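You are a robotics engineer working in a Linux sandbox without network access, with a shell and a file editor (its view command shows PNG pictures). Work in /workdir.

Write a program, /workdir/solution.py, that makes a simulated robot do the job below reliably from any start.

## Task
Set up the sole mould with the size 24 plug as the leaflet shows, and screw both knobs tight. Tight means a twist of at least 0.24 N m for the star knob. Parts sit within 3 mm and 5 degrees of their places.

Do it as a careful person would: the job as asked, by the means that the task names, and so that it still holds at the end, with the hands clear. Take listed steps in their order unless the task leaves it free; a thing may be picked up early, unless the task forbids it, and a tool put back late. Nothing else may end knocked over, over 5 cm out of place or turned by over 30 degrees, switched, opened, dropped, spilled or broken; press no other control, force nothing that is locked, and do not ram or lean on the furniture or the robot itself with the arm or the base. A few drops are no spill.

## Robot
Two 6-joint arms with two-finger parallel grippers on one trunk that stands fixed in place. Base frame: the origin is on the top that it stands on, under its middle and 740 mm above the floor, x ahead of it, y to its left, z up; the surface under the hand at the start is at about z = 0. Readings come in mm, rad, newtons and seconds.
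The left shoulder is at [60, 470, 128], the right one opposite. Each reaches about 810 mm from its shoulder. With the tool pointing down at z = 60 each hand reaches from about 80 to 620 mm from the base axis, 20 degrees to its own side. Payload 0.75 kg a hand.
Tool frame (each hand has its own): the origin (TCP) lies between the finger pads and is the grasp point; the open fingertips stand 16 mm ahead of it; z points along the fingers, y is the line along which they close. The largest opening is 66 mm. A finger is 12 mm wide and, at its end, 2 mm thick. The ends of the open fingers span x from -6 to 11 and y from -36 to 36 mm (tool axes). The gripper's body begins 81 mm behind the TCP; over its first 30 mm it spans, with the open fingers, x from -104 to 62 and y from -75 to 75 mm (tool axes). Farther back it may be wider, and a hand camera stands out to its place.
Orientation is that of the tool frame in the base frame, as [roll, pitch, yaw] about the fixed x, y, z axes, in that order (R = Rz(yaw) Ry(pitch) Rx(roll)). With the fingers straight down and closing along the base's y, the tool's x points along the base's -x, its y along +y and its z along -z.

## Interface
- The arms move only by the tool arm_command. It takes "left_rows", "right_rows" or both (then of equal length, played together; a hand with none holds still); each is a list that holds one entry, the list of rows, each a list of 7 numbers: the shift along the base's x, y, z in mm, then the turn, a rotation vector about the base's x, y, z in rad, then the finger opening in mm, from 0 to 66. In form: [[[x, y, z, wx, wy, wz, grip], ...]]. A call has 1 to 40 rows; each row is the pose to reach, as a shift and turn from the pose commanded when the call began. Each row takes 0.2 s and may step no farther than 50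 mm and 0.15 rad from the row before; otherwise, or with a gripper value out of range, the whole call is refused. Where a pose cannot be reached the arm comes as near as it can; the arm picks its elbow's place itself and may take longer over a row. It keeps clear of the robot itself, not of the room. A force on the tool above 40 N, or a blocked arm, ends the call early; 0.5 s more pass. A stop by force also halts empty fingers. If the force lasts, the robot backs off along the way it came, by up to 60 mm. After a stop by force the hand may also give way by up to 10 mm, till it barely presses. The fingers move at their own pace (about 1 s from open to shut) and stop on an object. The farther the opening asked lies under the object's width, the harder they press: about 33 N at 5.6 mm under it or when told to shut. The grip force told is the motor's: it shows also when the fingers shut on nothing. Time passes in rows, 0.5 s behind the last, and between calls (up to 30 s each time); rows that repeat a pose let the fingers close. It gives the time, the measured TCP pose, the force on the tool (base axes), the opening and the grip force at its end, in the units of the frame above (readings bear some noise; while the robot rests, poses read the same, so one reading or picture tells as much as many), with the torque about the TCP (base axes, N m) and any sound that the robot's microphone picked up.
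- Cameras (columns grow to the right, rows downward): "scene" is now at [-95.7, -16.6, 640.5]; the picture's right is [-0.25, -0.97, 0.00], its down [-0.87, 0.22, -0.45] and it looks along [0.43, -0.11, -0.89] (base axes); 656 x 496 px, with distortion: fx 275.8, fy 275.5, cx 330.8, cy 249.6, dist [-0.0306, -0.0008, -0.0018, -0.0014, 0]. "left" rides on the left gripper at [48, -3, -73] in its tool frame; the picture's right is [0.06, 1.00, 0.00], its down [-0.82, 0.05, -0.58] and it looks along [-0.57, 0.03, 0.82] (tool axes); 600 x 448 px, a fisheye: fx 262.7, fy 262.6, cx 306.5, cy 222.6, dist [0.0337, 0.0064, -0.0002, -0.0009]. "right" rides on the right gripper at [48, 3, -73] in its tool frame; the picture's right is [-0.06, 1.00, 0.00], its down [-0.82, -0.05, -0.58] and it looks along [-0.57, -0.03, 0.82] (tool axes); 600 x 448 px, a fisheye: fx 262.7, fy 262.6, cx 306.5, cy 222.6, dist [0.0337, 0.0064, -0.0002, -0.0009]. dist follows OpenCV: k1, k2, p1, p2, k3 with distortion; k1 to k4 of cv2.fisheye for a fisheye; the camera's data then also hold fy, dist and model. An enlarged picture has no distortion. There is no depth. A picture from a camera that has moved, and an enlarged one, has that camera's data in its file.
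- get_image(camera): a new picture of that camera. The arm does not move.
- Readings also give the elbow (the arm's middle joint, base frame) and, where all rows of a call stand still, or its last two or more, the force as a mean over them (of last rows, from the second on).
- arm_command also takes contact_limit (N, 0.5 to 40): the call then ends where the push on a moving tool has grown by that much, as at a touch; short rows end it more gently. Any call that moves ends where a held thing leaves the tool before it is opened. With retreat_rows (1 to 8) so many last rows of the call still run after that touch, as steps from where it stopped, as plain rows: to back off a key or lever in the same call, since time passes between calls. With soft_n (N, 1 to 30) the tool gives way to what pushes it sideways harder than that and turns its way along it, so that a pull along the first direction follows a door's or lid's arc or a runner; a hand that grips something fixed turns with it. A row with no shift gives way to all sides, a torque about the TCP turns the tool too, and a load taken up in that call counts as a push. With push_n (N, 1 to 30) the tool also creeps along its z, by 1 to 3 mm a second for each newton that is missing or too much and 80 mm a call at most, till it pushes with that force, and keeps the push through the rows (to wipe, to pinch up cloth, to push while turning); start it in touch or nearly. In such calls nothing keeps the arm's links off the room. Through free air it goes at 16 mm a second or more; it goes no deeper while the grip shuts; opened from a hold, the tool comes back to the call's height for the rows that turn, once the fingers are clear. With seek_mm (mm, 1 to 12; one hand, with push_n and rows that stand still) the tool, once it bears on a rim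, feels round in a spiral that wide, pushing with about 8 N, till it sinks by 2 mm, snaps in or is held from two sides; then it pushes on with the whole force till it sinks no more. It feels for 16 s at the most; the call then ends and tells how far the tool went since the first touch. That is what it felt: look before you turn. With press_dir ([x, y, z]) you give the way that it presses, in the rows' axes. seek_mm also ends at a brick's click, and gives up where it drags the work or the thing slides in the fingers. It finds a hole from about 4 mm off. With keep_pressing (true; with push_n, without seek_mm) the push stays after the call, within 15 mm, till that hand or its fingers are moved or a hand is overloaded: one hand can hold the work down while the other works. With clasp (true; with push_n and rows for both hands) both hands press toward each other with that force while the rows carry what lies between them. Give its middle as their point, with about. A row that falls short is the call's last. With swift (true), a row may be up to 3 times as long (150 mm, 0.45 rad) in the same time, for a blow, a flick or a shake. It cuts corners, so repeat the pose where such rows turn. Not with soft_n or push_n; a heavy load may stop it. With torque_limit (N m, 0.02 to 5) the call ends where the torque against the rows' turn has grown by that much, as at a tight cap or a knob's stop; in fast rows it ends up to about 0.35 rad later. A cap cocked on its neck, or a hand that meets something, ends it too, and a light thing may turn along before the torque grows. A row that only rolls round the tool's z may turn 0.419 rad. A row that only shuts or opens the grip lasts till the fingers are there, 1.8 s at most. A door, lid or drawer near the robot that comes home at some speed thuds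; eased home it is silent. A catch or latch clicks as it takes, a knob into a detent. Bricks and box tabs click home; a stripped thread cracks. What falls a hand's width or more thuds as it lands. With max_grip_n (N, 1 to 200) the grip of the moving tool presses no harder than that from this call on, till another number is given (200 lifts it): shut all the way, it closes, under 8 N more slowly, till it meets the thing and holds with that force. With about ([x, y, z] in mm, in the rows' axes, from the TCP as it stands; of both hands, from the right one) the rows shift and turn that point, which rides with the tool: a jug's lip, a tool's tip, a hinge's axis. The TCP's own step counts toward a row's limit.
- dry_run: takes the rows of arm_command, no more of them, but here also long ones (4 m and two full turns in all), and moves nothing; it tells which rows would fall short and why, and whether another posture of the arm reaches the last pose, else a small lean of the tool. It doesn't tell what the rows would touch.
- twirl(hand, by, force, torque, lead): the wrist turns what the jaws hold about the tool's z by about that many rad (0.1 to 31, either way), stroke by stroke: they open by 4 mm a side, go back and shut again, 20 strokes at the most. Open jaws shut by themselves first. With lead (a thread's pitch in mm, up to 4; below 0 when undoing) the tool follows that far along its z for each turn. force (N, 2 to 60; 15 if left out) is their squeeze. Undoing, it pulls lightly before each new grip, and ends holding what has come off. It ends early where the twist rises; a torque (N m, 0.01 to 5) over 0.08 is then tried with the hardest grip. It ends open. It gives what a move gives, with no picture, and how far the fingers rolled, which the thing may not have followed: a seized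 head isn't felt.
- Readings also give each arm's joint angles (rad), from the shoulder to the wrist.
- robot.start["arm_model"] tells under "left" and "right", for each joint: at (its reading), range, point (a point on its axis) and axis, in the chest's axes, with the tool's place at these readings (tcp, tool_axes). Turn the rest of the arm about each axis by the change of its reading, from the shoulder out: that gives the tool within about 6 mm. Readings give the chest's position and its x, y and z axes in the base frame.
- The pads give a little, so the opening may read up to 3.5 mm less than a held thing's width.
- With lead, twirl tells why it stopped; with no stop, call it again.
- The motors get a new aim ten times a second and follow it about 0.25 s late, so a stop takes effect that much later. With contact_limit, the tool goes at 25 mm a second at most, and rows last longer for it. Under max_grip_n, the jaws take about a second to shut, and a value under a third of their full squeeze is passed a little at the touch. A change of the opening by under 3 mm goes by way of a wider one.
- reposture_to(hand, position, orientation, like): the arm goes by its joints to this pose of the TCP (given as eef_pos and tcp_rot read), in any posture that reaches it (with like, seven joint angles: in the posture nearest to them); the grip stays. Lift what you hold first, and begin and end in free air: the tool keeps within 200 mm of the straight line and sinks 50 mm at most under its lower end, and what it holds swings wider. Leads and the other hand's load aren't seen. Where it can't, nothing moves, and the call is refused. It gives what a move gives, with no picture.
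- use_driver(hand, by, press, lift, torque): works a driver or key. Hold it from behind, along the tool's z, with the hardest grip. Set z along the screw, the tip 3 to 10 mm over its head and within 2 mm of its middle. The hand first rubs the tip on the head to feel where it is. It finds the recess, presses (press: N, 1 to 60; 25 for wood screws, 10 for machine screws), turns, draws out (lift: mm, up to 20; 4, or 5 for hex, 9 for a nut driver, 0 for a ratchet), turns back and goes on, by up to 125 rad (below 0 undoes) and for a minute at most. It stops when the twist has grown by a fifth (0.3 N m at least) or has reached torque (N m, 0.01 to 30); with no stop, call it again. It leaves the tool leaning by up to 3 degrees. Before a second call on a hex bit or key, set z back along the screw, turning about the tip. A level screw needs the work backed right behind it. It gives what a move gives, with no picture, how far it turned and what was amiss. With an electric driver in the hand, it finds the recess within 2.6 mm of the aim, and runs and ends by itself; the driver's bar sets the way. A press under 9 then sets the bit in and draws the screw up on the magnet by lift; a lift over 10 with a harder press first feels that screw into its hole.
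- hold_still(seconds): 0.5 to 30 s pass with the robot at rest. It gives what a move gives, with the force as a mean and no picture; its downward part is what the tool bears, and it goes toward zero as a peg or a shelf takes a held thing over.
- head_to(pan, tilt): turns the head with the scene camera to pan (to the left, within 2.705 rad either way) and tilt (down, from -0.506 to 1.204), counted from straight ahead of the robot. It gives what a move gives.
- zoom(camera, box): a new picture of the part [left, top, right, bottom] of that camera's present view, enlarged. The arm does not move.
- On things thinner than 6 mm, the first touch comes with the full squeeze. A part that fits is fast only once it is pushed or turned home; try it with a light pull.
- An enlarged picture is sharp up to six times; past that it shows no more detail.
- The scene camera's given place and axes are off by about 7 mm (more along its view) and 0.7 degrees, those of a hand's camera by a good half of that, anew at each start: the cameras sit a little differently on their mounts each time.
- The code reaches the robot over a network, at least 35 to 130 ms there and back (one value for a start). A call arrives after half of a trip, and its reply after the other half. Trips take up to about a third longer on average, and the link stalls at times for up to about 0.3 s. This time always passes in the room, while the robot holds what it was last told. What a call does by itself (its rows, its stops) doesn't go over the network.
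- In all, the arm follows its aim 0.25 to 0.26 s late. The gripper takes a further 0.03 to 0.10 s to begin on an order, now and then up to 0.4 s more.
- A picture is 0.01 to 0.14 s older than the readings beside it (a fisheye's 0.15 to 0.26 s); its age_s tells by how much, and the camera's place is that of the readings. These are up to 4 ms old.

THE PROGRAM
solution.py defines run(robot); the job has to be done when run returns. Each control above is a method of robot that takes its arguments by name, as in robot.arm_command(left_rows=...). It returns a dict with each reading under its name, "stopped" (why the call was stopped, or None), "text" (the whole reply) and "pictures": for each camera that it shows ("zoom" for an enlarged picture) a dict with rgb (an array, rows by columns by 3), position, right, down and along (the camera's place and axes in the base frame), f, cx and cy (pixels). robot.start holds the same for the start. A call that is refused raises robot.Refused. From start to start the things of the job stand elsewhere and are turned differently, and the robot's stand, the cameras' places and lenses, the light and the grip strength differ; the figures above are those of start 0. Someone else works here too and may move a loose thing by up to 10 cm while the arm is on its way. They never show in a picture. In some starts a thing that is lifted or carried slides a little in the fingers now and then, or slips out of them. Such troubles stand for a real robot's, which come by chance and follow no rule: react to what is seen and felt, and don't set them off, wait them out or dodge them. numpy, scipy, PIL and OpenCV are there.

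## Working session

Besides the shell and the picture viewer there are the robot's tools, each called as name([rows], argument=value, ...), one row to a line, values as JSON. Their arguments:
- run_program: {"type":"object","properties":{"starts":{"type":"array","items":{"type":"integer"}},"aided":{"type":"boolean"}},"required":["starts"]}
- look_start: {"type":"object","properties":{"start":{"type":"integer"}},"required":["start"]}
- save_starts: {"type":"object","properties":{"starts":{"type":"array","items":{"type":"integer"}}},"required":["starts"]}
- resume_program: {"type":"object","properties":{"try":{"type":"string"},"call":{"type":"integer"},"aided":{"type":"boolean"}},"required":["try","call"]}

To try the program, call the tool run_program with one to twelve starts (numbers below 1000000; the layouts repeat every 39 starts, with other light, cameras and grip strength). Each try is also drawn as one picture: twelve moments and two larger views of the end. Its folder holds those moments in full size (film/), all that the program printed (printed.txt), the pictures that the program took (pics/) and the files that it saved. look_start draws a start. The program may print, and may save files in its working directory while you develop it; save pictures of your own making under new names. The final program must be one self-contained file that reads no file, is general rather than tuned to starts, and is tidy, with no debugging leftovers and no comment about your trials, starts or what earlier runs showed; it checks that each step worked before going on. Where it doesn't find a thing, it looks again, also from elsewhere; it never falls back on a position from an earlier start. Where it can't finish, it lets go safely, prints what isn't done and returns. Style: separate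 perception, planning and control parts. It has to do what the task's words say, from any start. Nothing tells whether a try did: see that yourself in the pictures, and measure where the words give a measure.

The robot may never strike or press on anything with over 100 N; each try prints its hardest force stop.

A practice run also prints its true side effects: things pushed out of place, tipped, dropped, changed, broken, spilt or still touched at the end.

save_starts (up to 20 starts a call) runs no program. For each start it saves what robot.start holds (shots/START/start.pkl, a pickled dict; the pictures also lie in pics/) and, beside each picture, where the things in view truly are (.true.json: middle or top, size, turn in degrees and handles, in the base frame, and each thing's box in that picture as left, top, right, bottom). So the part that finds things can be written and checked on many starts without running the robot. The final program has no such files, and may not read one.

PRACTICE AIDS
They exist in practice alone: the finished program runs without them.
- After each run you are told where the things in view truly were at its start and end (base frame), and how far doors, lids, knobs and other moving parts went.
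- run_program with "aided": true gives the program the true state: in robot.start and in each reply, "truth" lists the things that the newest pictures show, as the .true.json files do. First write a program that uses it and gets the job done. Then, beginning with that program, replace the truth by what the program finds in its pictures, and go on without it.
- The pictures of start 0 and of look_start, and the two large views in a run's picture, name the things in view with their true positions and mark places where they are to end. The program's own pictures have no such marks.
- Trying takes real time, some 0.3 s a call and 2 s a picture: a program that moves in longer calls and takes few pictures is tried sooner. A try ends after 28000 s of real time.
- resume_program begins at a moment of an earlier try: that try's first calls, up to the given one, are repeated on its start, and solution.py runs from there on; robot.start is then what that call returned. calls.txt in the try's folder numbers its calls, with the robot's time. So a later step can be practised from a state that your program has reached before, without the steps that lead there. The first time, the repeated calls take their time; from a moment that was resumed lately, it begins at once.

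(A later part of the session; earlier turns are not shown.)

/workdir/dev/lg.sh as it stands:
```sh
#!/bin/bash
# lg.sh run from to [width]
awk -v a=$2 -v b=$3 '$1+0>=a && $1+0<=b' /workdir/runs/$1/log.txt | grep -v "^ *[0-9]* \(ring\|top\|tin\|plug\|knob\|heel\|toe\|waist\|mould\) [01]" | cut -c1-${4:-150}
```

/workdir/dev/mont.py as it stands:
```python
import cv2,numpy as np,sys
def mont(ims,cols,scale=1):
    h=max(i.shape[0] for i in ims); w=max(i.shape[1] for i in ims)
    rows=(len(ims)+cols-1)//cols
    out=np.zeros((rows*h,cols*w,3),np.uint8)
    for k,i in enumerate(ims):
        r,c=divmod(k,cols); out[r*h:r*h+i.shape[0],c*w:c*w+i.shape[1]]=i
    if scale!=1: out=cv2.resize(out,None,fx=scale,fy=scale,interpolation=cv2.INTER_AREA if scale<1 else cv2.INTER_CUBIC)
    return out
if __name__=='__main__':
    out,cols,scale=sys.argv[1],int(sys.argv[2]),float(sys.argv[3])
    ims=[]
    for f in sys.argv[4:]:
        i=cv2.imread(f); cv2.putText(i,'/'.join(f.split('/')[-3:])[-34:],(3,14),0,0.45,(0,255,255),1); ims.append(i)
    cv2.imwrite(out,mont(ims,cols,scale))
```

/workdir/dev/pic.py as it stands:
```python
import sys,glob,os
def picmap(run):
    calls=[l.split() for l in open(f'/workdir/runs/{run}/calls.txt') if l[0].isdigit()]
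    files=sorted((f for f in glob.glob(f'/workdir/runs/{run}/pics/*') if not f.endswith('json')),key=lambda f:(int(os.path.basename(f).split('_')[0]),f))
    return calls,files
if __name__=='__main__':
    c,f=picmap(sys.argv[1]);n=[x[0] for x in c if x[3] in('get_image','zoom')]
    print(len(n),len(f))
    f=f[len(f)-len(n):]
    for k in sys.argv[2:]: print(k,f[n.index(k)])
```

```bash
cd /workdir; dev/lg.sh 061_start66 480 660 190 | cut -c1-190; ls runs/061_start66/pics | awk -F_ '$1>490 && $1<575' | grep png | tr '\n' ' '; cat dev/crop.py
```

```text
 485   at [ 0.4  0.3  0.3 -0.  -0.1  0.1]
 486   gripped 21.6 21.0 32.7
 489   held 1.0 [ 0.4 -0.1  0.1 -0.1  0.1  0. ]
 489   settle 1 [-0.3  0.1  0.4  0.  -0.   0.1] plug 0.96/33 tin 0.94/35
 489     TRUE top p [ 350. -376.   81.] mine-true [ 3.7  8.1 -0.1] yaw 87.0 88.1
 492 Setback: the right arm was stopped: stopped in row 16 (right hand): the held thing left the tool; the commanded pose is now the measured one
 505 {23: (0.97, -88.8), 24: (0.77, -94.8), 25: (0.89, -90.3)}
 506 {23: (0.89, -89.2), 24: (0.74, -86.8), 25: (0.97, -90.7)}
 508   planes [(0.9, 0.17), (0.89, 0.17), (0.88, 0.0), (0.87, 0.34), (0.86, 0.34), (0.83, 0.17)]
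 508 aloft top [(0.75, [308.0, -60.0, 39.0], -1.6), (0.74, [296.0, -56.0, 53.0], 1.6), (0.71, [287.0, -56.0, 56.0], 1.6), (0.7, [288.0, -56.0, 55.0], 1.5), (0.69, [289.0, -56.0, 54.0], -1.6)
 514   settle 1 [ 0.3 -0.1 -0.2 -0.1  0.  -0.1] mould 0.93/105 ring 1.00/75 knob 0.93/55 plug 0.94/19 plug 0.94/30
 514   inspect top 0.73
 514   sits top 1.8 8.7 [-1.2  5.3  5.3  0.   3.4  0.1]
 517 MOVE top right 0.04 w 21.0 slant 0.06 rest 0.0 True [313. -58.  42.] (np.float64(0.0), array([315., -63.]))
 521   settle 1 [-0.2 -0.  -0.4 -0.1  0.1 -0.1] mould 0.99/102 knob 0.94/65
 521   inspect top 0.69
 524   settle 1 [ 0.1  0.1 -0.1  0.  -0.  -0. ] mould 0.95/55 knob 0.94/68
 524   inspect top 0.68
 530   at [-0.   0.3  0.9 -0.1  0.   0.1]
 531   gripped 0.0 21.0 26.6
 531 Setback: the fingers missed the top plate
 544 {23: (0.98, -89.2), 24: (0.77, -95.3), 25: (0.89, -90.8)}
 545 {23: (0.88, -89.0), 24: (0.75, -85.7), 25: (0.97, -90.4)}
 547   planes [(0.9, 0.17), (0.89, 0.17), (0.88, 0.0), (0.87, 0.34), (0.85, 0.34), (0.83, 0.17)]
 547 aloft top [(0.74, [309.0, -62.0, 32.0], 1.6), (0.73, [307.0, -62.0, 36.0], 1.6), (0.71, [306.0, -62.0, 37.0], -1.5), (0.71, [288.0, -56.0, 55.0], 1.5), (0.7, [289.0, -56.0, 54.0], -1.6)
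 553   settle 1 [ 0.2 -0.1  0.1  0.  -0.  -0.1] mould 0.88/184 ring 0.95/135 knob 0.94/55 plug 0.95/30
 553   inspect top 0.83
 553   sits top -9.0 -3.8 [  -0.    -0.7   -6.4    2.1    1.2 -179. ]
 556 MOVE top right 0.03 w 21.0 slant 0.03 rest 0.0 True [315. -64.  30.] (np.float64(0.0), array([315., -63.]))
 560   settle 1 [-0.1  0.3 -0.2  0.   0.  -0. ] mould 0.98/108 ring 0.99/96 knob 0.93/68
 560   inspect top 0.94
 563   settle 1 [ 0.   0.1 -0.2 -0.1  0.   0. ] mould 0.99/87 ring 0.98/153 knob 0.95/75
 563   inspect top 0.92
 569   at [-0.8  0.6  0.7  0.1 -0.2 -0.3]
 570   gripped 0.0 21.0 25.7
 570 Setback: the fingers missed the top plate
 583 {23: (0.97, -88.9), 24: (0.77, -94.9), 25: (0.89, -90.4)}
 584 {23: (0.88, -88.3), 24: (0.74, -85.7), 25: (0.97, -89.7)}
 586   planes [(0.9, 0.17), (0.89, 0.17), (0.88, 0.0), (0.86, 0.34), (0.86, 0.34), (0.82, 0.17)]
 586 aloft top [(0.75, [296.0, -56.0, 53.0], -1.6), (0.74, [309.0, -62.0, 33.0], 1.6), (0.73, [307.0, -62.0, 36.0], 1.6), (0.71, [288.0, -56.0, 55.0], 1.5), (0.71, [288.0, -56.0, 55.0], -1.6
 592   settle 1 [ 0.2  0.1  0.  -0.  -0.  -0. ] mould 0.94/88 ring 1.00/85 knob 0.97/41 plug 0.95/30 plug 0.95/29
 592   inspect top 0.68
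 592   sits top 4.6 11.9 [-2.3  5.5  8.3 -0.1  3.7  0.1]
 595 MOVE top right 0.23 w 21.0 slant 0.16 rest 0.0 True [312. -57.  45.] (np.float64(0.0), array([315., -63.]))
 599   settle 1 [ 0.1 -0.   0.  -0.1 -0.  -0. ] mould 0.91/117 knob 0.94/56 plug 0.95/30 plug 0.96/29
 599   inspect top 0.85
 602   settle 1 [ 0.1 -0.2  0.2  0.1 -0.  -0. ] mould 0.85/65 knob 0.92/74 plug 0.95/30 plug 0.95/28
 602   inspect top 0.86
 608   at [ 0.1  0.4  0.6  0.1 -0.1  0. ]
 609   gripped 0.0 21.0 26.1
 609 Setback: the fingers missed the top plate
 622 {23: (0.98, -88.8), 24: (0.77, -94.9), 25: (0.89, -90.2)}
 623 {23: (0.88, -88.5), 24: (0.74, -86.1), 25: (0.97, -89.9)}
 625   planes [(0.9, 0.17), (0.89, 0.17), (0.88, 0.0), (0.87, 0.34), (0.85, 0.34), (0.83, 0.17)]
 625 aloft top [(0.74, [295.0, -56.0, 53.0], 1.6), (0.73, [307.0, -62.0, 36.0], 1.6), (0.71, [288.0, -56.0, 55.0], 1.5), (0.71, [289.0, -56.0, 54.0], 1.6), (0.7, [288.0, -56.0, 54.0], -1.6),
 631   settle 1 [ 0.1  0.1 -0.2 -0.   0.   0. ] mould 0.94/68 ring 1.00/85 knob 0.96/42 plug 0.95/30 plug 0.94/29
 631   inspect top 0.72
 631   sits top -23.6 17.7 [ -0.8   8.1  -3.   -2.2  16.5 177. ]
 634 MOVE top right 0.25 w 21.0 slant 0.04 rest 0.0 True [314. -55.  34.] (np.float64(0.0), array([315., -63.]))
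 638   settle 1 [-0.2  0.1 -0.  -0.1 -0.  -0. ] mould 0.98/95 heel 1.00/20 ring 0.97/84 knob 0.95/59
 638   inspect top 0.72
 641   settle 1 [-0.1 -0.1 -0.2 -0.1  0.   0.1] mould 0.99/71 heel 1.00/23 ring 0.99/70 knob 0.94/73
 641   inspect top 0.72
 647   at [-0.6  1.   0.1  0.1  0.  -0.2]
 648   gripped 0.0 21.0 22.7
 648 Setback: the fingers missed the top plate
495_scene.png 496_zoom.png 497_zoom.png 498_zoom.png 499_zoom.png 500_zoom.png 501_zoom.png 502_zoom.png 503_zoom.png 504_zoom.png 511_right.png 517_scene.png 521_right.png 524_right.png 534_right.png 544_scene.png 545_zoom.png 546_zoom.png 547_zoom.png 548_zoom.png 549_zoom.png 550_zoom.png 551_zoom.png 552_zoom.png 553_zoom.png 559_right.png 566_right.png 569_right.png import sys,cv2;sys.path.insert(0,'/workdir/dev')
from pic import picmap
from mont import mont
# out cols scale x0 y0 x1 y1 run:call ...
out,cols,sc=sys.argv[1],int(sys.argv[2]),float(sys.argv[3]);x0,y0,x1,y1=map(int,sys.argv[4:8]);ims=[]
for a in sys.argv[8:]:
    r,k=a.split(':');c,f=picmap(r);n=[x[0] for x in c if x[3] in('get_image','zoom')];f=f[len(f)-len(n):] if len(f)>=len(n) else ['']*(len(n)-len(f))+f
    i=cv2.resize(cv2.imread(f[n.index(k)])[y0:y1,x0:x1],None,fx=sc,fy=sc,interpolation=cv2.INTER_CUBIC if sc>1 else cv2.INTER_AREA);cv2.putText(i,a,(3,14),0,0.45,(0,255,255),1);ims.append(i)
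cv2.imwrite(out,mont(ims,cols))
```

View /workdir/runs/061_start66/film.png

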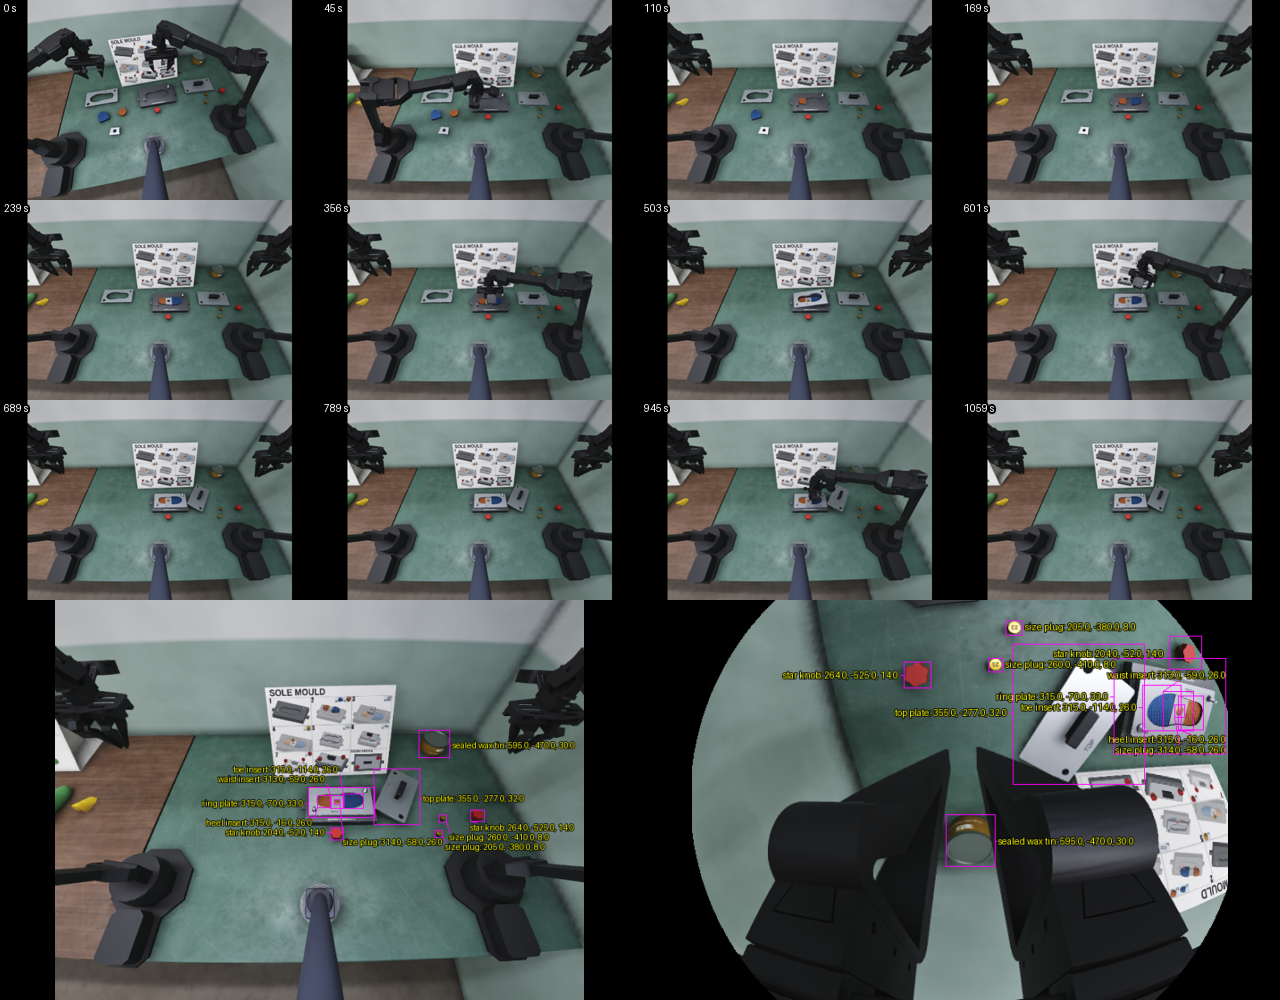

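```bash
cd /workdir; cat src/33_search.py; cat src/40_scene.py; cat dev/t15.py
```

```text
# ---- Searching ----

RANDOM = np.random.default_rng(0)


def edge_field(colours):
    """Each pixel's edge as a vector at twice the angle of its normal, of length one where the edge is clear."""
    dx, dy = cv2.Sobel(colours, cv2.CV_32F, 1, 0) / 8, cv2.Sobel(colours, cv2.CV_32F, 0, 1) / 8
    field = np.dstack([(dx * dx - dy * dy).sum(-1), 2 * (dx * dy).sum(-1)])
    size = norm(field)
    strength = np.clip((np.sqrt(size) / (40 + colours.mean(-1)) - 0.015) / 0.07, 0, 1)
    return field * (strength / (size + 1e-6))[..., None]


def doubled(normals):
    x, y = np.moveaxis(normals, -1, 0)
    return np.stack([x * x - y * y, 2 * x * y], -1)


def align(item, view, things, others=(), widen=1.0):
    """Tries many poses of the view or of one thing, spread by its covariance, and moves it to the best."""
    picture = view.pictures[0]
    field = edge_field(picture.smooth) * picture.usable[..., None]
    item.expected = item.pose
    for cov in (item.cov * widen ** 2, item.cov * widen ** 2 / 16):
        traces = traces_of([View([picture], view.pose)], things, list(things) + list(others))
        if not traces:
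            return
        pixels, normals, weights, slopes = (
            np.concatenate([getattr(trace, name) for trace in traces])
            for name in ("pixels", "normals", "weights", "by_view" if item is view else "by_thing"))
        chosen = RANDOM.choice(len(pixels), min(len(pixels), 200), replace=False)
        pixels, slopes = pixels[chosen], slopes[chosen].reshape(-1, 6)
        wanted = doubled(normals[chosen]) * weights[chosen, None] / weights[chosen].sum()
        information = np.linalg.inv(cov + np.diag([1e-4] * 3 + [1e-8] * 3))
        leverage = slopes.T @ slopes / len(chosen)
        stray = np.sqrt(np.trace(leverage @ cov))
        steps = RANDOM.multivariate_normal(np.zeros(6), cov * 1.3, int(np.clip(20 * stray ** 2, 500, 20000)))
        for blur in np.geomspace(np.clip(stray / 8, 1, 5), 0.8, 4):
            blurred = cv2.GaussianBlur(field, (0, 0), blur)
            at = (pixels + (steps @ slopes.T).reshape(len(steps), -1, 2)).astype(np.float32)
            score = cv2.remap(blurred, at, None, cv2.INTER_LINEAR).reshape(len(steps), -1) @ wanted.ravel()
            score -= 0.003 * np.sum(steps @ information * steps, 1)
            best = steps[np.argsort(-score)[:len(steps) // 40]]
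            scatter = np.linalg.inv(4 * information + 4 * leverage / blur ** 2)
            steps = np.r_[best, np.repeat(best, 19, 0)
                          + RANDOM.multivariate_normal(np.zeros(6), scatter, 19 * len(best))]
        item.pose = nudged(item.pose, best[0])


HUES = {"heel": (27, 14), "toe": (212, 20), "plug": (50, 18), "knob": (0, 14)}
TABLE_TINT = np.array([0.78, 1.0, 0.92])


def likeness(colours, kind, table):
    """How well the colours suit a kind of thing, from 0 to 1, in the light that gives the table its colour."""
    colours = (colours * TABLE_TINT / table).astype(np.float32)
    hue, saturation, value = np.moveaxis(cv2.cvtColor(colours, cv2.COLOR_RGB2HSV), -1, 0)
    if kind in HUES:
        middle, width = HUES[kind]
        return np.clip(2.5 - 2 * abs(wrapped(hue - middle, 360)) / width, 0, 1) * np.clip(saturation / 0.1 - 1.5, 0, 1)
    green = (colours[..., 1] - (colours[..., 0] + colours[..., 2]) / 2) / (value + 0.02)
    if kind == "table":
        return np.clip(green / 0.04 - 1, 0, 1) * np.clip(value / 0.1 - 3, 0, 1) * (abs(hue - 155) < 50)
    bright = (value - {"leaflet": 1.25, "waist": 0.8}.get(kind, 0.3)) / 0.2
    return np.clip(2.4 - green / 0.05, 0, 1) * np.clip(4 - saturation / 0.1, 0, 1) * np.clip(bright, 0, 1)


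def template(prism, yaw, cell, half):
    """The outline's edges and, as a third layer, its inside against the ground around it."""
    steps = cell * np.arange(-half, half + 1)
    depth = prism.depth_at(np.dstack(np.meshgrid(steps, steps)) @ about_z(yaw)[:2, :2])
    band = np.exp(-0.5 * (depth / (0.7 * cell)) ** 2)
    edges = doubled(unit(np.dstack(np.gradient(depth)[::-1]))) * band[..., None] / band.sum()
    inside, around = depth > 1, (depth < -2) & (depth > -9)
    return np.dstack([edges, 0.6 * (inside / inside.sum() - around / around.sum())]).astype(np.float32)


def plane_pixels(view, picture, xs, ys, height):
    points = np.dstack([*np.meshgrid(xs, ys), np.full((len(ys), len(xs)), height)])
    return picture.pixels(carry(inverse(view.pose), points))


def locate(view, picture, kind, middle, reach, cell, table=None, level=0.0, turns=(0, np.pi), apart=25.0):
    """Yields poses of an upright thing within reach of middle and within a range of turns, the best first."""
    prism = SHAPES[kind][0]
    half = int((prism.radius + 9) / cell)
    xs, ys = (centre + cell * np.arange(-count - half, count + half + 1)
              for centre, count in zip(middle, (np.broadcast_to(reach, 2) / cell).astype(int)))
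    pixels = plane_pixels(view, picture, xs, ys, level + prism.top)
    colours = picture.colours(pixels)
    layers = np.dstack([edge_field(colours), 0 * colours[..., 0] if table is None else likeness(colours, kind, table)])
    layers = (layers * picture.shows(pixels)[..., None]).astype(np.float32)
    span = min(turns[1], PERIOD.get(kind, 2 * np.pi) / 2)
    yaws = turns[0] + np.linspace(-span, span, int(np.ceil(span * prism.radius / cell)) + 1)
    best, which = np.full((len(ys) - 2 * half, len(xs) - 2 * half), -1, np.float32), 0
    for k, yaw in enumerate(yaws):
        score = cv2.matchTemplate(layers, template(prism, yaw, cell, half), cv2.TM_CCORR)
        best, which = np.maximum(best, score), np.where(score > best, k, which)
    while best.max() > 0.15:
        row, column = np.unravel_index(best.argmax(), best.shape)
        yield flat(xs[column + half], ys[row + half], yaws[which[row, column]], level), float(best.max())
        cv2.circle(best, (int(column), int(row)), int(apart / cell), 0, -1)


def pin_down(view, kind, pose, spread):
    """Fits a plate that may be tilted, and higher or lower than it seems; returns the share of edges met and it."""
    ray = unit(pose[:3, 3] - view.place)
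    thing = Thing(kind, pose, spread * np.array([3, 3, 2, 0.12, 0.12, 0.1]))
    thing.cov[:3, :3] += (12 * spread) ** 2 * np.outer(ray, ray)
    align(thing, view, [thing])
    fit([view], [thing], reaches=(5, 4, 3, 2, 1.5, 1.5))
    return support([view], [thing])[0], thing


PAINTS = {"plug": ("plug",), "knob": ("knob", "plug"), "heel": ("heel",), "toe": ("toe",), "waist": ("metal",)}
WARM = ("plug", "knob", "heel", "tin")


def paint_match(view, picture, thing, tints):
    """How well a small part covers the patches of its colours, from 0 to 1."""
    labels = np.full(picture.usable.shape, -1)
    eye = carry(inverse(thing.pose), view.place)
    for k, prism in sorted(enumerate(thing.shape), key=lambda pair: -abs(eye[2] - (pair[1].top + pair[1].bottom) / 2)):
        labels[silhouette(picture, view.pose, thing.pose, prism) > 0] = k
    labels[picture.usable == 0] = -1
    common = sum(tint[labels == k].sum() for k, tint in enumerate(tints))
    return common / (np.sum(labels >= 0) + sum(tint.sum() for tint in tints) - common + 1)


def tints_of(view, picture, kind, table, others):
    """Where the picture shows the colours of a small part, apart from other things that have them too."""
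    free = picture.usable.copy()
    for other in others:
        if other.kind in (WARM if kind in WARM else LARGE * (kind == "waist")) and may_show(view, picture, other):
            for prism in other.shape:
                free[cv2.dilate(silhouette(picture, view.pose, other.pose, prism), None) > 0] = 0
    return [likeness(picture.smooth, paint, table) * free for paint in PAINTS[kind]]


def match_rests(view, kind, middle, level, table, others):
    """Tries all ways that a plug or knob may lie near a point of an enlarged picture.

    Returns the best score, up to 2, and the thing lying that way.
    """
    picture, results = view.pictures[0], []
    tints = tints_of(view, picture, kind, table, others)
    rows, columns = np.indices(picture.usable.shape)
    pixel, reach = picture.pixels(carry(inverse(view.pose), middle)), picture.focal[0] / norm(middle - view.place)
    for _ in range(4):
        near = np.hypot(columns - pixel[0], rows - pixel[1]) < 1.6 * RADIUS[kind] * reach
        weights = sum(tints) * near + 1e-9 * near
        pixel = np.array([np.sum(columns * weights), np.sum(rows * weights)]) / max(weights.sum(), 1e-9)
    ray = view.pose[:3, :3] @ np.r_[(pixel - picture.centre) / picture.focal, 1]

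    def match(thing):
        align(thing, view, [thing], others)
        fit([view], [thing], others, reaches=(4, 3, 2, 1.5))
        return support([view], [thing], others)[0] + paint_match(view, picture, thing, [tint * near for tint in tints])

    def match_spins(knob):
        start, tries = knob.pose, []
        for spin in (-0.35, 0.0, 0.35):
            knob.pose = start @ flat(0, 0, spin)
            knob.cov = np.diag(np.square([1.0, 1.0, 0.7 + 3 * knob.aloft, 0.04, 0.04, 0.06]))
            knob.free_spin(0.15)
            tries.append((match(knob), knob.pose))
        score, knob.pose = max(tries, key=lambda result: result[0])
        knob.unspin(start)
        return score

    for rest in RESTS[kind]:
        on_side = np.sin(rest) > 0.1
        period = PERIOD[kind] if not on_side else np.pi if kind == "plug" else 2 * np.pi
        height = level + carry(resting(kind, rest), middle_of(kind))[2]
        x, y, _ = view.place + ray * (height - view.place[2]) / ray[2]
        for heading in np.arange(0, max(period, 0.1) - 0.01, np.pi / 6):
            thing = Thing(kind, flat(x, y, heading, level) @ resting(kind, rest))
            thing.rest, thing.aloft = rest, level > 3
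            thing.cov = lying(2.0, 0.2) + thing.aloft * np.diag(np.square([2, 2, 5, 0.1, 0.1, 0]))
            score = match(thing)
            if on_side and kind == "knob" and score > 0.9:
                score = match_spins(thing)
            results.append((score, thing))
    DEBUG and log("  rests", kind, [(round(float(s), 2), round(t.rest, 1), round(np.degrees(np.arctan2(t.pose[1, 2], t.pose[0, 2])))) for s, t in sorted(results, key=lambda r: -r[0])[:5]])
    return max(results, key=lambda result: result[0])


def attitudes(view, kind, middle, tint):
    """Rough poses of an insert near a point of an enlarged picture, in any attitude but for FLIP; the best first."""
    picture, back = view.pictures[0], inverse(view.pose)
    depth = carry(back, middle)[2]
    scale = 24 * depth / (RADIUS[kind] * picture.focal[0])
    colours, usable = (cv2.resize(layers.astype(np.float32), None, None, scale, scale, cv2.INTER_AREA)
                       for layers in (np.dstack([picture.smooth, 100 * tint]), picture.usable))
    field = cv2.GaussianBlur(edge_field(colours) * usable[..., None], (0, 0), 1.2)
    shifts = grid(*[np.arange(-20, 21, 2.0)] * 2)
    edges, results = {}, []
    for tilt, spin in product(np.linspace(0, np.pi / 2, 7), np.arange(28) * np.pi / 14):
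        for heading in np.linspace(0, 2 * np.pi, max(1, round(26 * np.sin(tilt))), endpoint=False):
            axes = about_z(heading) @ about_y(tilt) @ about_z(spin)
            pose = frame(axes, middle - axes @ middle_of(kind))
            eye = carry(inverse(pose), view.place)
            cell = tuple(np.rint(6 * unit(eye - middle_of(kind))))
            rows = edges[cell] = edges[cell] if cell in edges else own_edges(SHAPES[kind], eye, 3.5)
            pixels, ahead = (picture.pixels(carry(back @ pose, rows[:, :3] + step * rows[:, 3:6])) for step in (0, 0.1))
            wanted = -doubled(unit(ahead - pixels)) * rows[:, 6:] / (rows[:, 6].sum() + 40)
            at = ((pixels + 0.5) * scale - 0.5 + shifts[:, None]).astype(np.float32)
            scores = cv2.remap(field, at, None, cv2.INTER_LINEAR).reshape(len(shifts), -1) @ wanted.ravel()
            shift = view.pose[:3, :2] @ shifts[scores.argmax()] * depth / (scale * picture.focal[0])
            results.append((scores.max() * (1.1 if tilt == 0 else 1), shifted(pose, shift)))
    return [pose for _, pose in sorted(results, key=lambda result: -result[0])]


def tread(view, insert):
    """How much more the face that is in view shows the chevrons of a tread than their mirror image."""
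    picture, (x, y) = view.pictures[0], np.meshgrid(np.arange(-45, 45, 0.3), np.arange(-30, 30, 0.3))
    height = INSERT_HEIGHT * (carry(inverse(insert.pose), view.place)[2] > INSERT_HEIGHT / 2)

    def lines(slope):
        face = np.dstack([x - slope * abs(y), y, np.full(x.shape, height)])
        pixels = picture.pixels(carry(inverse(view.pose) @ insert.pose, face))
        light = np.log(10 + picture.colours(pixels).mean(-1))
        inside = (insert.shape[0].depth_at(face) > 4) & picture.shows(pixels)
        return np.sum(cv2.blur((light - cv2.GaussianBlur(light, (9, 1), 0)) * inside, (1, 25)) ** 2) + 1e-9

    return lines(CHEVRON) / lines(-CHEVRON)


def match_attitudes(view, kind, middle, table, others):
    """Tries all ways that an insert may lie near a point of an enlarged picture.

    Returns the share of its edges that were met, and the thing lying that way.
    """
    picture, ray = view.pictures[0], unit(middle - view.place)
    tint = tints_of(view, picture, kind, table, others)[0]

    def match(pose, spread):
        thing = Thing(kind, pose, spread * np.array([2, 2, 2, 0.1, 0.1, 0.1]))
        thing.cov[:3, :3] += (8 * spread) ** 2 * np.outer(ray, ray)
        align(thing, view, [thing])
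        fit([view], [thing], reaches=(4, 3, 2, 2, 1.5, 1.5))
        share = support([view], [thing])[0]
        return share + paint_match(view, picture, thing, [tint]) / 2, share, thing

    def best(results):
        return max(results, key=lambda result: result[0])

    rough = []
    for pose in attitudes(view, kind, middle, tint):
        if len(rough) < 24 and all(norm(difference(pose, other) * (1, 1, 1, 30, 30, 30)) > 9 for other in rough):
            rough.append(pose)
    results = [match(pose, 1.0) for pose in rough]
    DEBUG and log("  attitudes", kind, [(round(float(a), 2), round(float(b), 2), round(float(tilt_of(t.pose)), 1)) for a, b, t in sorted(results, key=lambda r: -r[0])[:6]])
    pose = best(results)[2].pose
    faces = [best(match(start, spread) for spread in (0.3, 0.6, 1.2)) for start in (pose, pose @ FLIP)]
    faces.sort(key=lambda face: -carry(inverse(face[2].pose), view.place)[2])
    DEBUG and log("  faces", [(round(float(a), 3), round(float(b), 3), round(float(tilt_of(t.pose)), 2)) for a, b, t in faces], "tread %.2f" % tread(view, faces[0][2]))
    return (best(faces) if kind == "waist" else faces[int(tread(view, faces[0][2]) < 1.6)])[1:]


def read_plug(view, picture, plug):
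    """How well the plug's top matches each size's digits, and by how much these are turned on it."""
    steps = np.arange(-8.6, 8.61, 0.2)
    face = np.dstack([*np.meshgrid(steps, steps), np.full((len(steps),) * 2, plug.shape[0].top)])
    light = np.log(10 + picture.colours(picture.pixels(carry(inverse(view.pose) @ plug.pose, face)))[..., :2].mean(-1))
< truncated lines 267-369 >
...not where they were."""
        table, pictures = sight.table_colour(), []
        self.things = [thing for thing in self.things if thing.seated or thing.kind == "mould"]
        for kind, cell in SEARCH_CELLS.items():
            turns = (0, 0.8) if kind == "leaflet" else (0, np.pi)
            found = locate(sight, sight.pictures[0], kind, TABLE_MIDDLE, TABLE_REACH, cell, table, turns=turns)
            if kind == "leaflet":
                self.things += self.leaflet_among(sight, found, table)
            for _ in range(12):
                pose, score = next(found, (None, 0)) if len(self.all(kind)) < COUNTS.get(kind, 1) else (None, 0)
                if score < 0.7:
                    break
                rough = Thing(kind, pose)
                if any(overlaps(rough, other) for other in self.things + self.body):
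                    continue
                picture = sight.enlarge(rough.place + 10 * UP, 1.05 * RADIUS[kind] + 15)
                thing = picture and self.examine(sight, picture, rough, table)
                if thing:
                    self.things.append(thing)
                    pictures.append(picture)
        if self.mount is None and self.all("mould"):
            self.level(sight, pictures)
        self.sight, self.first_sight, self.table = sight, self.first_sight or sight, table
        for kind in RESTS:
            if self.all("mould") and len(self.all(kind)) < COUNTS[kind]:
                self.search_fallen(sight, kind)

    def surface(self, point):
        """The height of what lies around a point, or of the table."""
        around = point + grid([-8, 0, 8], [-8, 0, 8], [0])
        return max([0.0] + [thing.place[2] + prism.top for thing in self.things if thing.kind in (*SEATS, "mould")
                            for prism in thing.shape[:2 if thing.kind == "mould" else 1] if thing.kind != "plug"
                            and prism.depth_at(carry(inverse(thing.pose), around)).max() > 0])

    @property
    def hole(self):
        """The pose of a plug in the waist insert."""
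        return frame(self.mould.pose[:3, :3], carry(self.all("waist")[0].pose, (*PLUG_IN_WAIST, 0)))

    def patches(self, sight, kind):
        """Yields the points at which the scene camera sees the colour of a small part that is not known yet."""
        picture, height = sight.pictures[0], middle_of(kind)[2]
        xs, ys = (centre + np.arange(-reach, reach, 3.0) for centre, reach in zip(TABLE_MIDDLE, TABLE_REACH))
        others = [thing for thing in self.things if thing.kind not in LARGE]
        tint = tints_of(sight, picture, kind, self.table, others)[0].astype(np.float32)
        tint = cv2.remap(tint, plane_pixels(sight, picture, xs, ys, height).astype(np.float32), None, cv2.INTER_LINEAR)
        if kind in INSERTS:
            now, first = (view.pictures[0].colours(plane_pixels(view, view.pictures[0], xs, ys, height))
                          / view.table_colour() for view in (sight, self.first_sight))
            tint = tint * np.clip(norm(now - first) / 0.15 - 1, 0, 1)
        tint = cv2.GaussianBlur(tint, (0, 0), RADIUS[kind] / 6)
        while tint.max() > 0.25:
            row, column = np.unravel_index(tint.argmax(), tint.shape)
            cv2.circle(tint, (int(column), int(row)), int(RADIUS[kind] / 1.5), 0, -1)
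            point = np.array([xs[column], ys[row], height])
            ray = point + np.outer(np.arange(70, -1, -1), (sight.place - point) / (sight.place[2] - height))
            hidden = any(prism.hides(carry(inverse(other.pose), [point]), carry(inverse(other.pose), sight.place), 5)[0]
                         for other in self.all("leaflet") + self.all("tin") for prism in other.shape)
            on_table = self.surface(point) or self.bare(point + grid([-25, 25], [-25, 0, 25], [0])) > 0.2
            if (on_table or kind in INSERTS) and not hidden:
                yield next(step for step in ray if step[2] < self.surface(step) + height + 0.5)

    def search_tumbled(self, sight, kind):
        """Looks, where the table has changed, for an insert that may lie any way up and on other things."""
        upright, self.things = self.all(kind), self.besides(*self.all(kind))
        finds = [(0.6, thing) for thing in upright]
        for _, point in zip(range(4), self.patches(sight, kind)):
            picture = sight.enlarge(point, 60, 0.8)
            DEBUG and log("  patch", point.round())
            if picture:
                finds.append(match_attitudes(View([picture], sight.pose), kind, point, self.table, self.things))
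                finds[-1][1].aloft = True
                if finds[-1][0] > 0.75:
                    break
        share, thing = max(finds, key=lambda find: find[0], default=(0, None))
        self.things += [thing] if share > 0.5 else []

    def search_fallen(self, sight, kind):
        """Looks for plugs or knobs that lie on their side, on their head or on other things."""
        for _, point in zip(range(6), self.patches(sight, kind)):
            if len(self.all(kind)) == COUNTS[kind]:
                break
            if kind == "plug" and any(waist.seated for waist in self.all("waist")) and norm(
                    np.cross(self.hole[:3, 3] + 15 * UP - point, unit(point - sight.place))) < 8:
                self.things.append(Thing(kind, self.hole))
                self.things[-1].aloft, self.things[-1].size = True, 0.0
                continue
            picture = sight.enlarge(point, 40, 0.6)
            thing = picture and self.identify(View([picture], sight.pose), kind, point, self.things)
            self.things += [thing] if thing else []

    def identify(self, view, kind, middle, others):
        """The small part near a point of an enlarged picture, whichever way it lies; None if there is none."""
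        if kind in INSERTS:
            share, thing = match_attitudes(view, kind, middle, self.table, others)
            thing.put_to_rest()
            DEBUG and log("  identified", round(share, 2), thing.middle.round(1), "tilt %.2f" % tilt_of(thing.pose), thing.aloft)
            return thing if share > 0.66 else None
        score, thing = match_rests(view, kind, middle, self.surface(middle), self.table, others)
        if score < 1.1:
            return None
        if kind == "plug":
            # Its ends look alike but for the digits: suppose that the end in view bears them, then check.
            for _ in range(2):
                facing = carry(inverse(thing.pose), view.place)[2] > middle_of(kind)[2]
                DEBUG and facing and log("  face", max(read_plug(view, view.pictures[0], thing).values())[0])
                if not facing or max(read_plug(view, view.pictures[0], thing).values())[0] < LEGIBLE:
                    base, thing.rest = thing.pose @ inverse(resting(kind, thing.rest)), np.pi - thing.rest
                    thing.pose = base @ flat(0, 0, np.pi) @ resting(kind, thing.rest)
                if facing:
                    break
            thing.size = 0.0
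            if not thing.rest:
                self.read_size(view, view.pictures[0], thing)
        return thing

    def search_aloft(self, sight, kind):
        """Looks for a plate that lies, level or not, on the mould or on the other plate."""
        finds = []
        for base in [thing for thing in self.things if thing.kind in LARGE and not thing.seated]:
            level = max(thing.place[2] + thing.shape[0].top for thing in self.things
                        if thing is base or (thing.seated and thing.kind in LARGE and base.kind == "mould"))
            picture = sight.enlarge(base.place + level * UP, RADIUS[base.kind] + 80)
            if not picture:
                continue
            rough = []
            for heading, tilt in [(0, 0), *product(np.arange(6) * np.pi / 3, (0.17, 0.34))]:
                plane = base.pose @ frame(turn(tilt * about_z(heading)[:, 1]), (level + 60 * tilt) * UP)
                found = locate(View([], inverse(plane) @ sight.pose), picture, kind, (0, 0), 70, 3, self.table)
                pose, score = next(found, (flat(0, 0), 0))
                rough.append((score, plane @ pose))
            rough.sort(key=lambda find: -find[0])
            DEBUG and log("  planes", [(round(a, 2), round(float(tilt_of(b)), 2)) for a, b in rough[:6]])
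            for (_, pose), flip, spread in product(rough[:4], (0, np.pi), (0.4, 1.0)):
                share, thing = pin_down(View([picture], sight.pose), kind, pose @ flat(0, 0, flip), spread)
                # The two plates have the same outline, so a find has to stand above what is known to lie there.
                if lowest_and_highest(kind, thing.pose, flat(0, 0, z=level))[1] + thing.shape[0].top > 4:
                    finds.append((share, thing))
        DEBUG and log("aloft", kind, [(round(float(a), 2), b.place.round().tolist(), round(float(yaw_of(b.pose)), 1)) for a, b in sorted(finds, key=lambda f: -f[0])[:8]])
        share, thing = max(finds, key=lambda find: find[0], default=(0, None))
        if share > 0.65:
            thing.aloft, thing.cov = True, np.diag(np.square([3, 3, 3, 0.03, 0.03, 0.03]))
            self.things.append(thing)

    def bare(self, points, sight=None):
        """The share of the points where a sight, or else the last survey, shows nothing but the table."""
        sight = sight or self.sight
        pixels = sight.pictures[0].pixels(carry(inverse(sight.pose), points))[None]
        return np.mean(likeness(sight.pictures[0].colours(pixels), "table", self.table) > 0.3)

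    def disturbed(self, sight):
        """Whether the table shows where a loose thing should be."""
        for thing in self.things:
            if thing.kind in SEATS or thing.kind == "knob":
                prism = thing.shape[0]
                points = grid(*[np.linspace(-1, 1, 21) * RADIUS[thing.kind]] * 2, [prism.top])
                points = carry(thing.pose, points[prism.depth_at(points) > 3])
                if not thing.seated and (thing.rest or self.bare(points, sight) > 0.3):
                    DEBUG and log("disturbed", thing.kind, self.bare(points, sight))
                    return True
        return False

    def leaflet_among(self, sight, found, table):
        """Of the strips that may be its foot, takes the one with paper above it and the table before it."""
        picture, across = sight.pictures[0], np.linspace(-200, 200, 30)
        paper = np.stack([np.c_[np.full(30, 0.57 * z - 12), across, np.full(30, z)] for z in range(10, 260, 10)])
        ground = np.stack([np.c_[np.full(30, x), across, np.zeros(30)] for x in range(-60, -20, 10)])

        def share(pose, points, kind):
            pixels = picture.pixels(carry(inverse(sight.pose) @ pose, points))
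            return np.mean(likeness(picture.colours(pixels), kind, table) * picture.shows(pixels))

        def merit(candidate):
            return candidate[1] + share(candidate[0], paper, "leaflet") + share(candidate[0], ground, "table")

        candidates = [candidate for _, candidate in zip(range(8), found)]
        return [Thing("leaflet", pose) for pose, _ in sorted(candidates, key=merit)[-1:]]

    def examine(self, sight, picture, rough, table):
        """Looks closely at a find; returns the thing if it is what it seemed."""
        kind, results = rough.kind, []
        cell = max(0.6, RADIUS[kind] / 60)
        pose, score = next(locate(sight, picture, kind, rough.place, 10, cell, table), (None, 0))
        if score < 0.6:
            return None
        for flip in (0, np.pi) if kind in LARGE else (0,):
            view = View([picture], sight.pose, sight.cov)
            thing = Thing(kind, pose @ flat(0, 0, flip), lying(10, 0.1))
            fit([view], [thing], self.things, reaches=(8, 6, 4, 3, 2, 1.5) if kind in LARGE else (3, 2, 1.5))
            results.append((support([view], [thing], self.things)[0], view, thing))
        share, view, thing = max(results, key=lambda result: result[0])
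        DEBUG and log(kind, round(score, 2), np.round([r[0] for r in results], 2))
        if share < (0.8 if kind in RESTS else 0.62 if kind in LARGE else 0.5):
            return None
        if kind in LARGE:
            sight.pose, sight.cov = view.pose, view.cov
        return thing if kind != "plug" or self.read_size(view, picture, thing) else None

    @staticmethod
    def read_size(view, picture, plug):
        """Tells whether a plug's digits are legible.

        Notes by how much the wanted size fits them better than any other, and turns the plug's pose to them.
        """
        matches = read_plug(view, picture, plug)
        DEBUG and log({k: (round(float(a), 2), round(float(np.degrees(wrapped(b))), 1)) for k, (a, b) in matches.items()})
        match, angle = matches.pop(WANTED_SIZE)
        rival = max(matches.values())[0]
        plug.size = match - max(rival, LEGIBLE)
        if plug.size > -0.05:
            plug.pose = plug.pose @ flat(0, 0, angle)
        return max(match, rival) > LEGIBLE + 0.1

    def level(self, sight, pictures):
        """Fits the scene camera and all things together, which makes the table level."""
        view = View(pictures, sight.pose, CAMERA_SPREAD)
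        view.expected = sight.pictures[0].reported
        for thing in self.things:
            thing.cov = lying(20, 0.1)
        fit([view], self.besides(*self.all("leaflet")), self.all("leaflet"), reaches=(6, 4, 3, 2, 1.5, 1.5))
        sight.pose, sight.cov = view.pose, np.zeros((6, 6))
        self.mount = inverse(sight.pictures[0].reported) @ view.pose


from off import *
from pic import picmap
import time
def picat(run,k):
    c,f=picmap(run);n=[x[0] for x in c if x[3] in('get_image','zoom')];f=f[len(f)-len(n):];return f[n.index(str(k))]
import builtins
globals()['DEBUG']=True
ims=[]
for run,ck,k,kind in (('054_start47',4,361,'ring'),('054_start47',4,401,'ring'),('054_start51',4,348,'ring'),('054_start53',4,327,'ring'),('054_start53',4,346,'ring'),('039_start13',4,286,'ring'),('048_start23',5,475,'top'),('048_start26',5,511,'top')):
    try: j=offline(run+'/ck%d'%ck)
    except Exception as e: print(run,e);continue
    s=j.scene
    s.things=s.besides(*s.all(kind))
    bases=sorted([t for t in s.things if t.kind in LARGE and not t.seated],key=lambda t:t.kind)
    pics=[pic(picat(run,k-len(bases)+1+i)) for i in range(len(bases))]
    class S(View):
        def enlarge(q,p,r): return pics[int(np.argmin([norm((b.place-p)[:2]) for b in bases]))]
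    sight=S(pics,s.sight.pose);t=time.time()
    print(run,[b.kind for b in bases]);s.search_aloft(sight,kind);print(time.time()-t)
    if s.all(kind):
        ims.append(draw(View([pics[[b.kind for b in bases].index('mould')]],sight.pose),s.all(kind)))
        m=j.planner.swivel(s.all(kind)[0]); print('swivel',m and (m.hand.side,m.cost,(m.grasp.tool-m.grasp.entry)[:3,3],m.grasp.width))
cv2.imwrite('/tmp/a.png',mont(ims,3,0.8))
```

```bash
cd /workdir; sed -n 1,75p src/40_scene.py; cat dev/lib.py dev/pic.py; sed -n '/^class Thing/,/^class /p' src/*.py | head -90
```

```text
# ---- The things on the table ----

SEARCH_CELLS = {"ring": 4, "top": 4, "mould": 4, "leaflet": 5, "heel": 3, "toe": 3, "waist": 2.5, "knob": 2.5,
                "plug": 2, "tin": 3}
COUNTS = {"knob": 2, "plug": 3}
TABLE_MIDDLE, TABLE_REACH = (320, 0), (420, 700)
LEGIBLE = 0.55
CAMERA_SPREAD = (7, 7, 10, 0.012, 0.012, 0.012)


def lying(shift, yaw):
    """The covariance of a thing that lies on the table."""
    return np.diag(np.square([shift, shift, 0.0, 0.0, 0.0, yaw]))


def overlaps(thing, other):
    """Whether the middle of one lies in the other, seen from above."""
    return any(prism.depth_at(carry(inverse(b.pose), a.place)) > 0 or norm((a.place - b.place)[:2]) < 14
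               for a, b in ((thing, other), (other, thing)) for prism in b.shape[:2])


class Sight(View):
    """What one camera sees from where it is now."""

    def __init__(self, robot, camera):
        self.robot, self.camera = robot, camera
        picture = Picture(robot.get_image(camera=camera)["pictures"][camera])
        mask_rim(picture)
        super().__init__([picture], picture.reported)

    def enlarge(self, place, radius, scale=1.0):
        """An enlarged picture of a ball, or None if that is out of view."""
        wide, middle = self.pictures[0], carry(inverse(self.pose), place)
        pixel = wide.pixels(middle)
        if not wide.shows(pixel):
            return None
        aspect, distance = (wide.size[0] / wide.size[1], middle[2]) if self.camera == "scene" else (1, norm(middle))
        half = np.array([aspect, 1]) * max(wide.size[1] / 12, radius * wide.focal[0] / distance)
        half = np.minimum(half, wide.size / 2 - 1)
        pixel = np.clip(pixel, half, wide.size - half)
        box = [int(round(value)) for value in (*(pixel - half), *(pixel + half))]
        return Picture(self.robot.zoom(camera=self.camera, box=box)["pictures"]["zoom"], scale)

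    def table_colour(self):
        pixels = plane_pixels(self, self.pictures[0], np.arange(60, 520, 10), np.arange(-450, 450, 10), 0)
        colours = self.pictures[0].colours(pixels)[self.pictures[0].shows(pixels)]
        return np.median(colours[colours[:, 1] > 1.05 * colours[:, 0]], 0)


class Scene:
    """Where the things are."""

    def __init__(self, robot):
        self.robot = robot
        self.things = []
        self.body = [Thing("pole", frame())] + [
            Thing("foot", flat(*Kinematics(robot.start, side).shoulder[:2])) for side in SIDES]
        self.mount = self.sight = self.first_sight = self.table = None

    def all(self, kind):
        return [thing for thing in self.things if thing.kind == kind]

    def besides(self, *things):
        return [thing for thing in self.things if thing not in things]

    @property
    def mould(self):
        return self.all("mould")[0]

    def overlook(self, pan=0.0, tilt=1.0):
        """Turns the head and takes the scene camera's view."""
        self.robot.head_to(pan=pan, tilt=tilt)
        self.robot.hold_still(seconds=0.5)
        sight = Sight(self.robot, "scene")
        if self.mount is None:
import glob,sys,json,pickle,os
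for f in sorted(glob.glob('/workdir/src/*.py')): exec(compile(open(f).read(),f,'exec'),globals())
sys.path.insert(0,'/workdir/dev')
from mont import mont
np.set_printoptions(precision=2,suppress=True,linewidth=170)
def pdata(f):
    p=json.load(open(f.replace('.png','.json'))); p['rgb']=cv2.imread(f)[:,:,::-1].copy(); return p
def pic(f): return Picture(pdata(f))
def draw(view,things,k=0,scale=1,others=()):
    p=view.pictures[k];im=cv2.resize(p.rgb[:,:,::-1],None,fx=scale,fy=scale,interpolation=cv2.INTER_CUBIC).copy()
    for t in traces_of([View([p],view.pose)],things,list(things)+list(others)):
        o,w=t.match(2)
        for uv,a,b in zip(t.pixels,o,w):
            cv2.circle(im,tuple(np.rint(((uv+.5)*scale-.5)*16).astype(int).tolist()),12,(0,255,0) if b>.3 and abs(a)<1.2 else (255,0,255),-1,cv2.LINE_AA,4)
    return im
KIND={'heel':'heel','toe':'toe','waist':'waist','size':'plug','star':'knob','ring':'ring','top':'top'}
def truths(th): return [(KIND[t['name'].split()[0]],flat(*t['centre'][:2],np.radians(t['yaw']))) for t in th if t['name'].split()[0] in KIND]
def mould_truth(th):
    pl=sorted([t['centre'] for t in th if t['name']=='size plug' and t['yaw']==-90]);return flat(pl[0][0]+110,pl[0][1]+310,-np.pi/2)
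import sys,glob,os
def picmap(run):
    calls=[l.split() for l in open(f'/workdir/runs/{run}/calls.txt') if l[0].isdigit()]
    files=sorted((f for f in glob.glob(f'/workdir/runs/{run}/pics/*') if not f.endswith('json')),key=lambda f:(int(os.path.basename(f).split('_')[0]),f))
    return calls,files
if __name__=='__main__':
    c,f=picmap(sys.argv[1]);n=[x[0] for x in c if x[3] in('get_image','zoom')]
    print(len(n),len(f))
    f=f[len(f)-len(n):]
    for k in sys.argv[2:]: print(k,f[n.index(k)])
class Thing(Belief):
    def __init__(self, kind, pose, spread=np.zeros(6)):
        super().__init__(pose, spread)
        self.kind, self.shape = kind, SHAPES[kind]
        self.seated = self.tight = self.aloft = False
        self.rest, self.size = 0.0, None

    @property
    def middle(self):
        return carry(self.pose, middle_of(self.kind))

    def put_to_rest(self):
        """Notes which way an insert lies, and lays it exactly on the table if it seems to rest there."""
        tilt, axes = tilt_of(self.pose), self.pose[:3, :3]
        self.rest = round(tilt / (np.pi / 2)) * np.pi / 2
        axes = turn((self.rest - tilt) * unit(np.cross(UP, axes[:, 2]))) @ axes
        pose = shifted(grounded(self.kind, axes), self.middle * (1, 1, 0))
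        self.aloft = abs(self.rest - tilt) > 0.09 or norm(carry(pose, middle_of(self.kind)) - self.middle) > 3
        if not self.aloft:
            self.pose = pose

    def free_spin(self, spread):
        """Allows for a turn about its own axis."""
        self.cov[3:, 3:] += spread ** 2 * np.outer(self.pose[:3, 2], self.pose[:3, 2])

    def unspin(self, reference):
        """Moves the turn about its own axis, by which it differs from a pose, from its pose into its shape."""
        spin = flat(0, 0, yaw_of(inverse(reference) @ self.pose))
        self.pose = self.pose @ inverse(spin)
        self.shape = [Prism(prism.loops[0][0] @ spin[:2, :2].T, prism.bottom, prism.top, edges=prism.loops[0][2])
                      for prism in self.shape]


class View(Belief):
```

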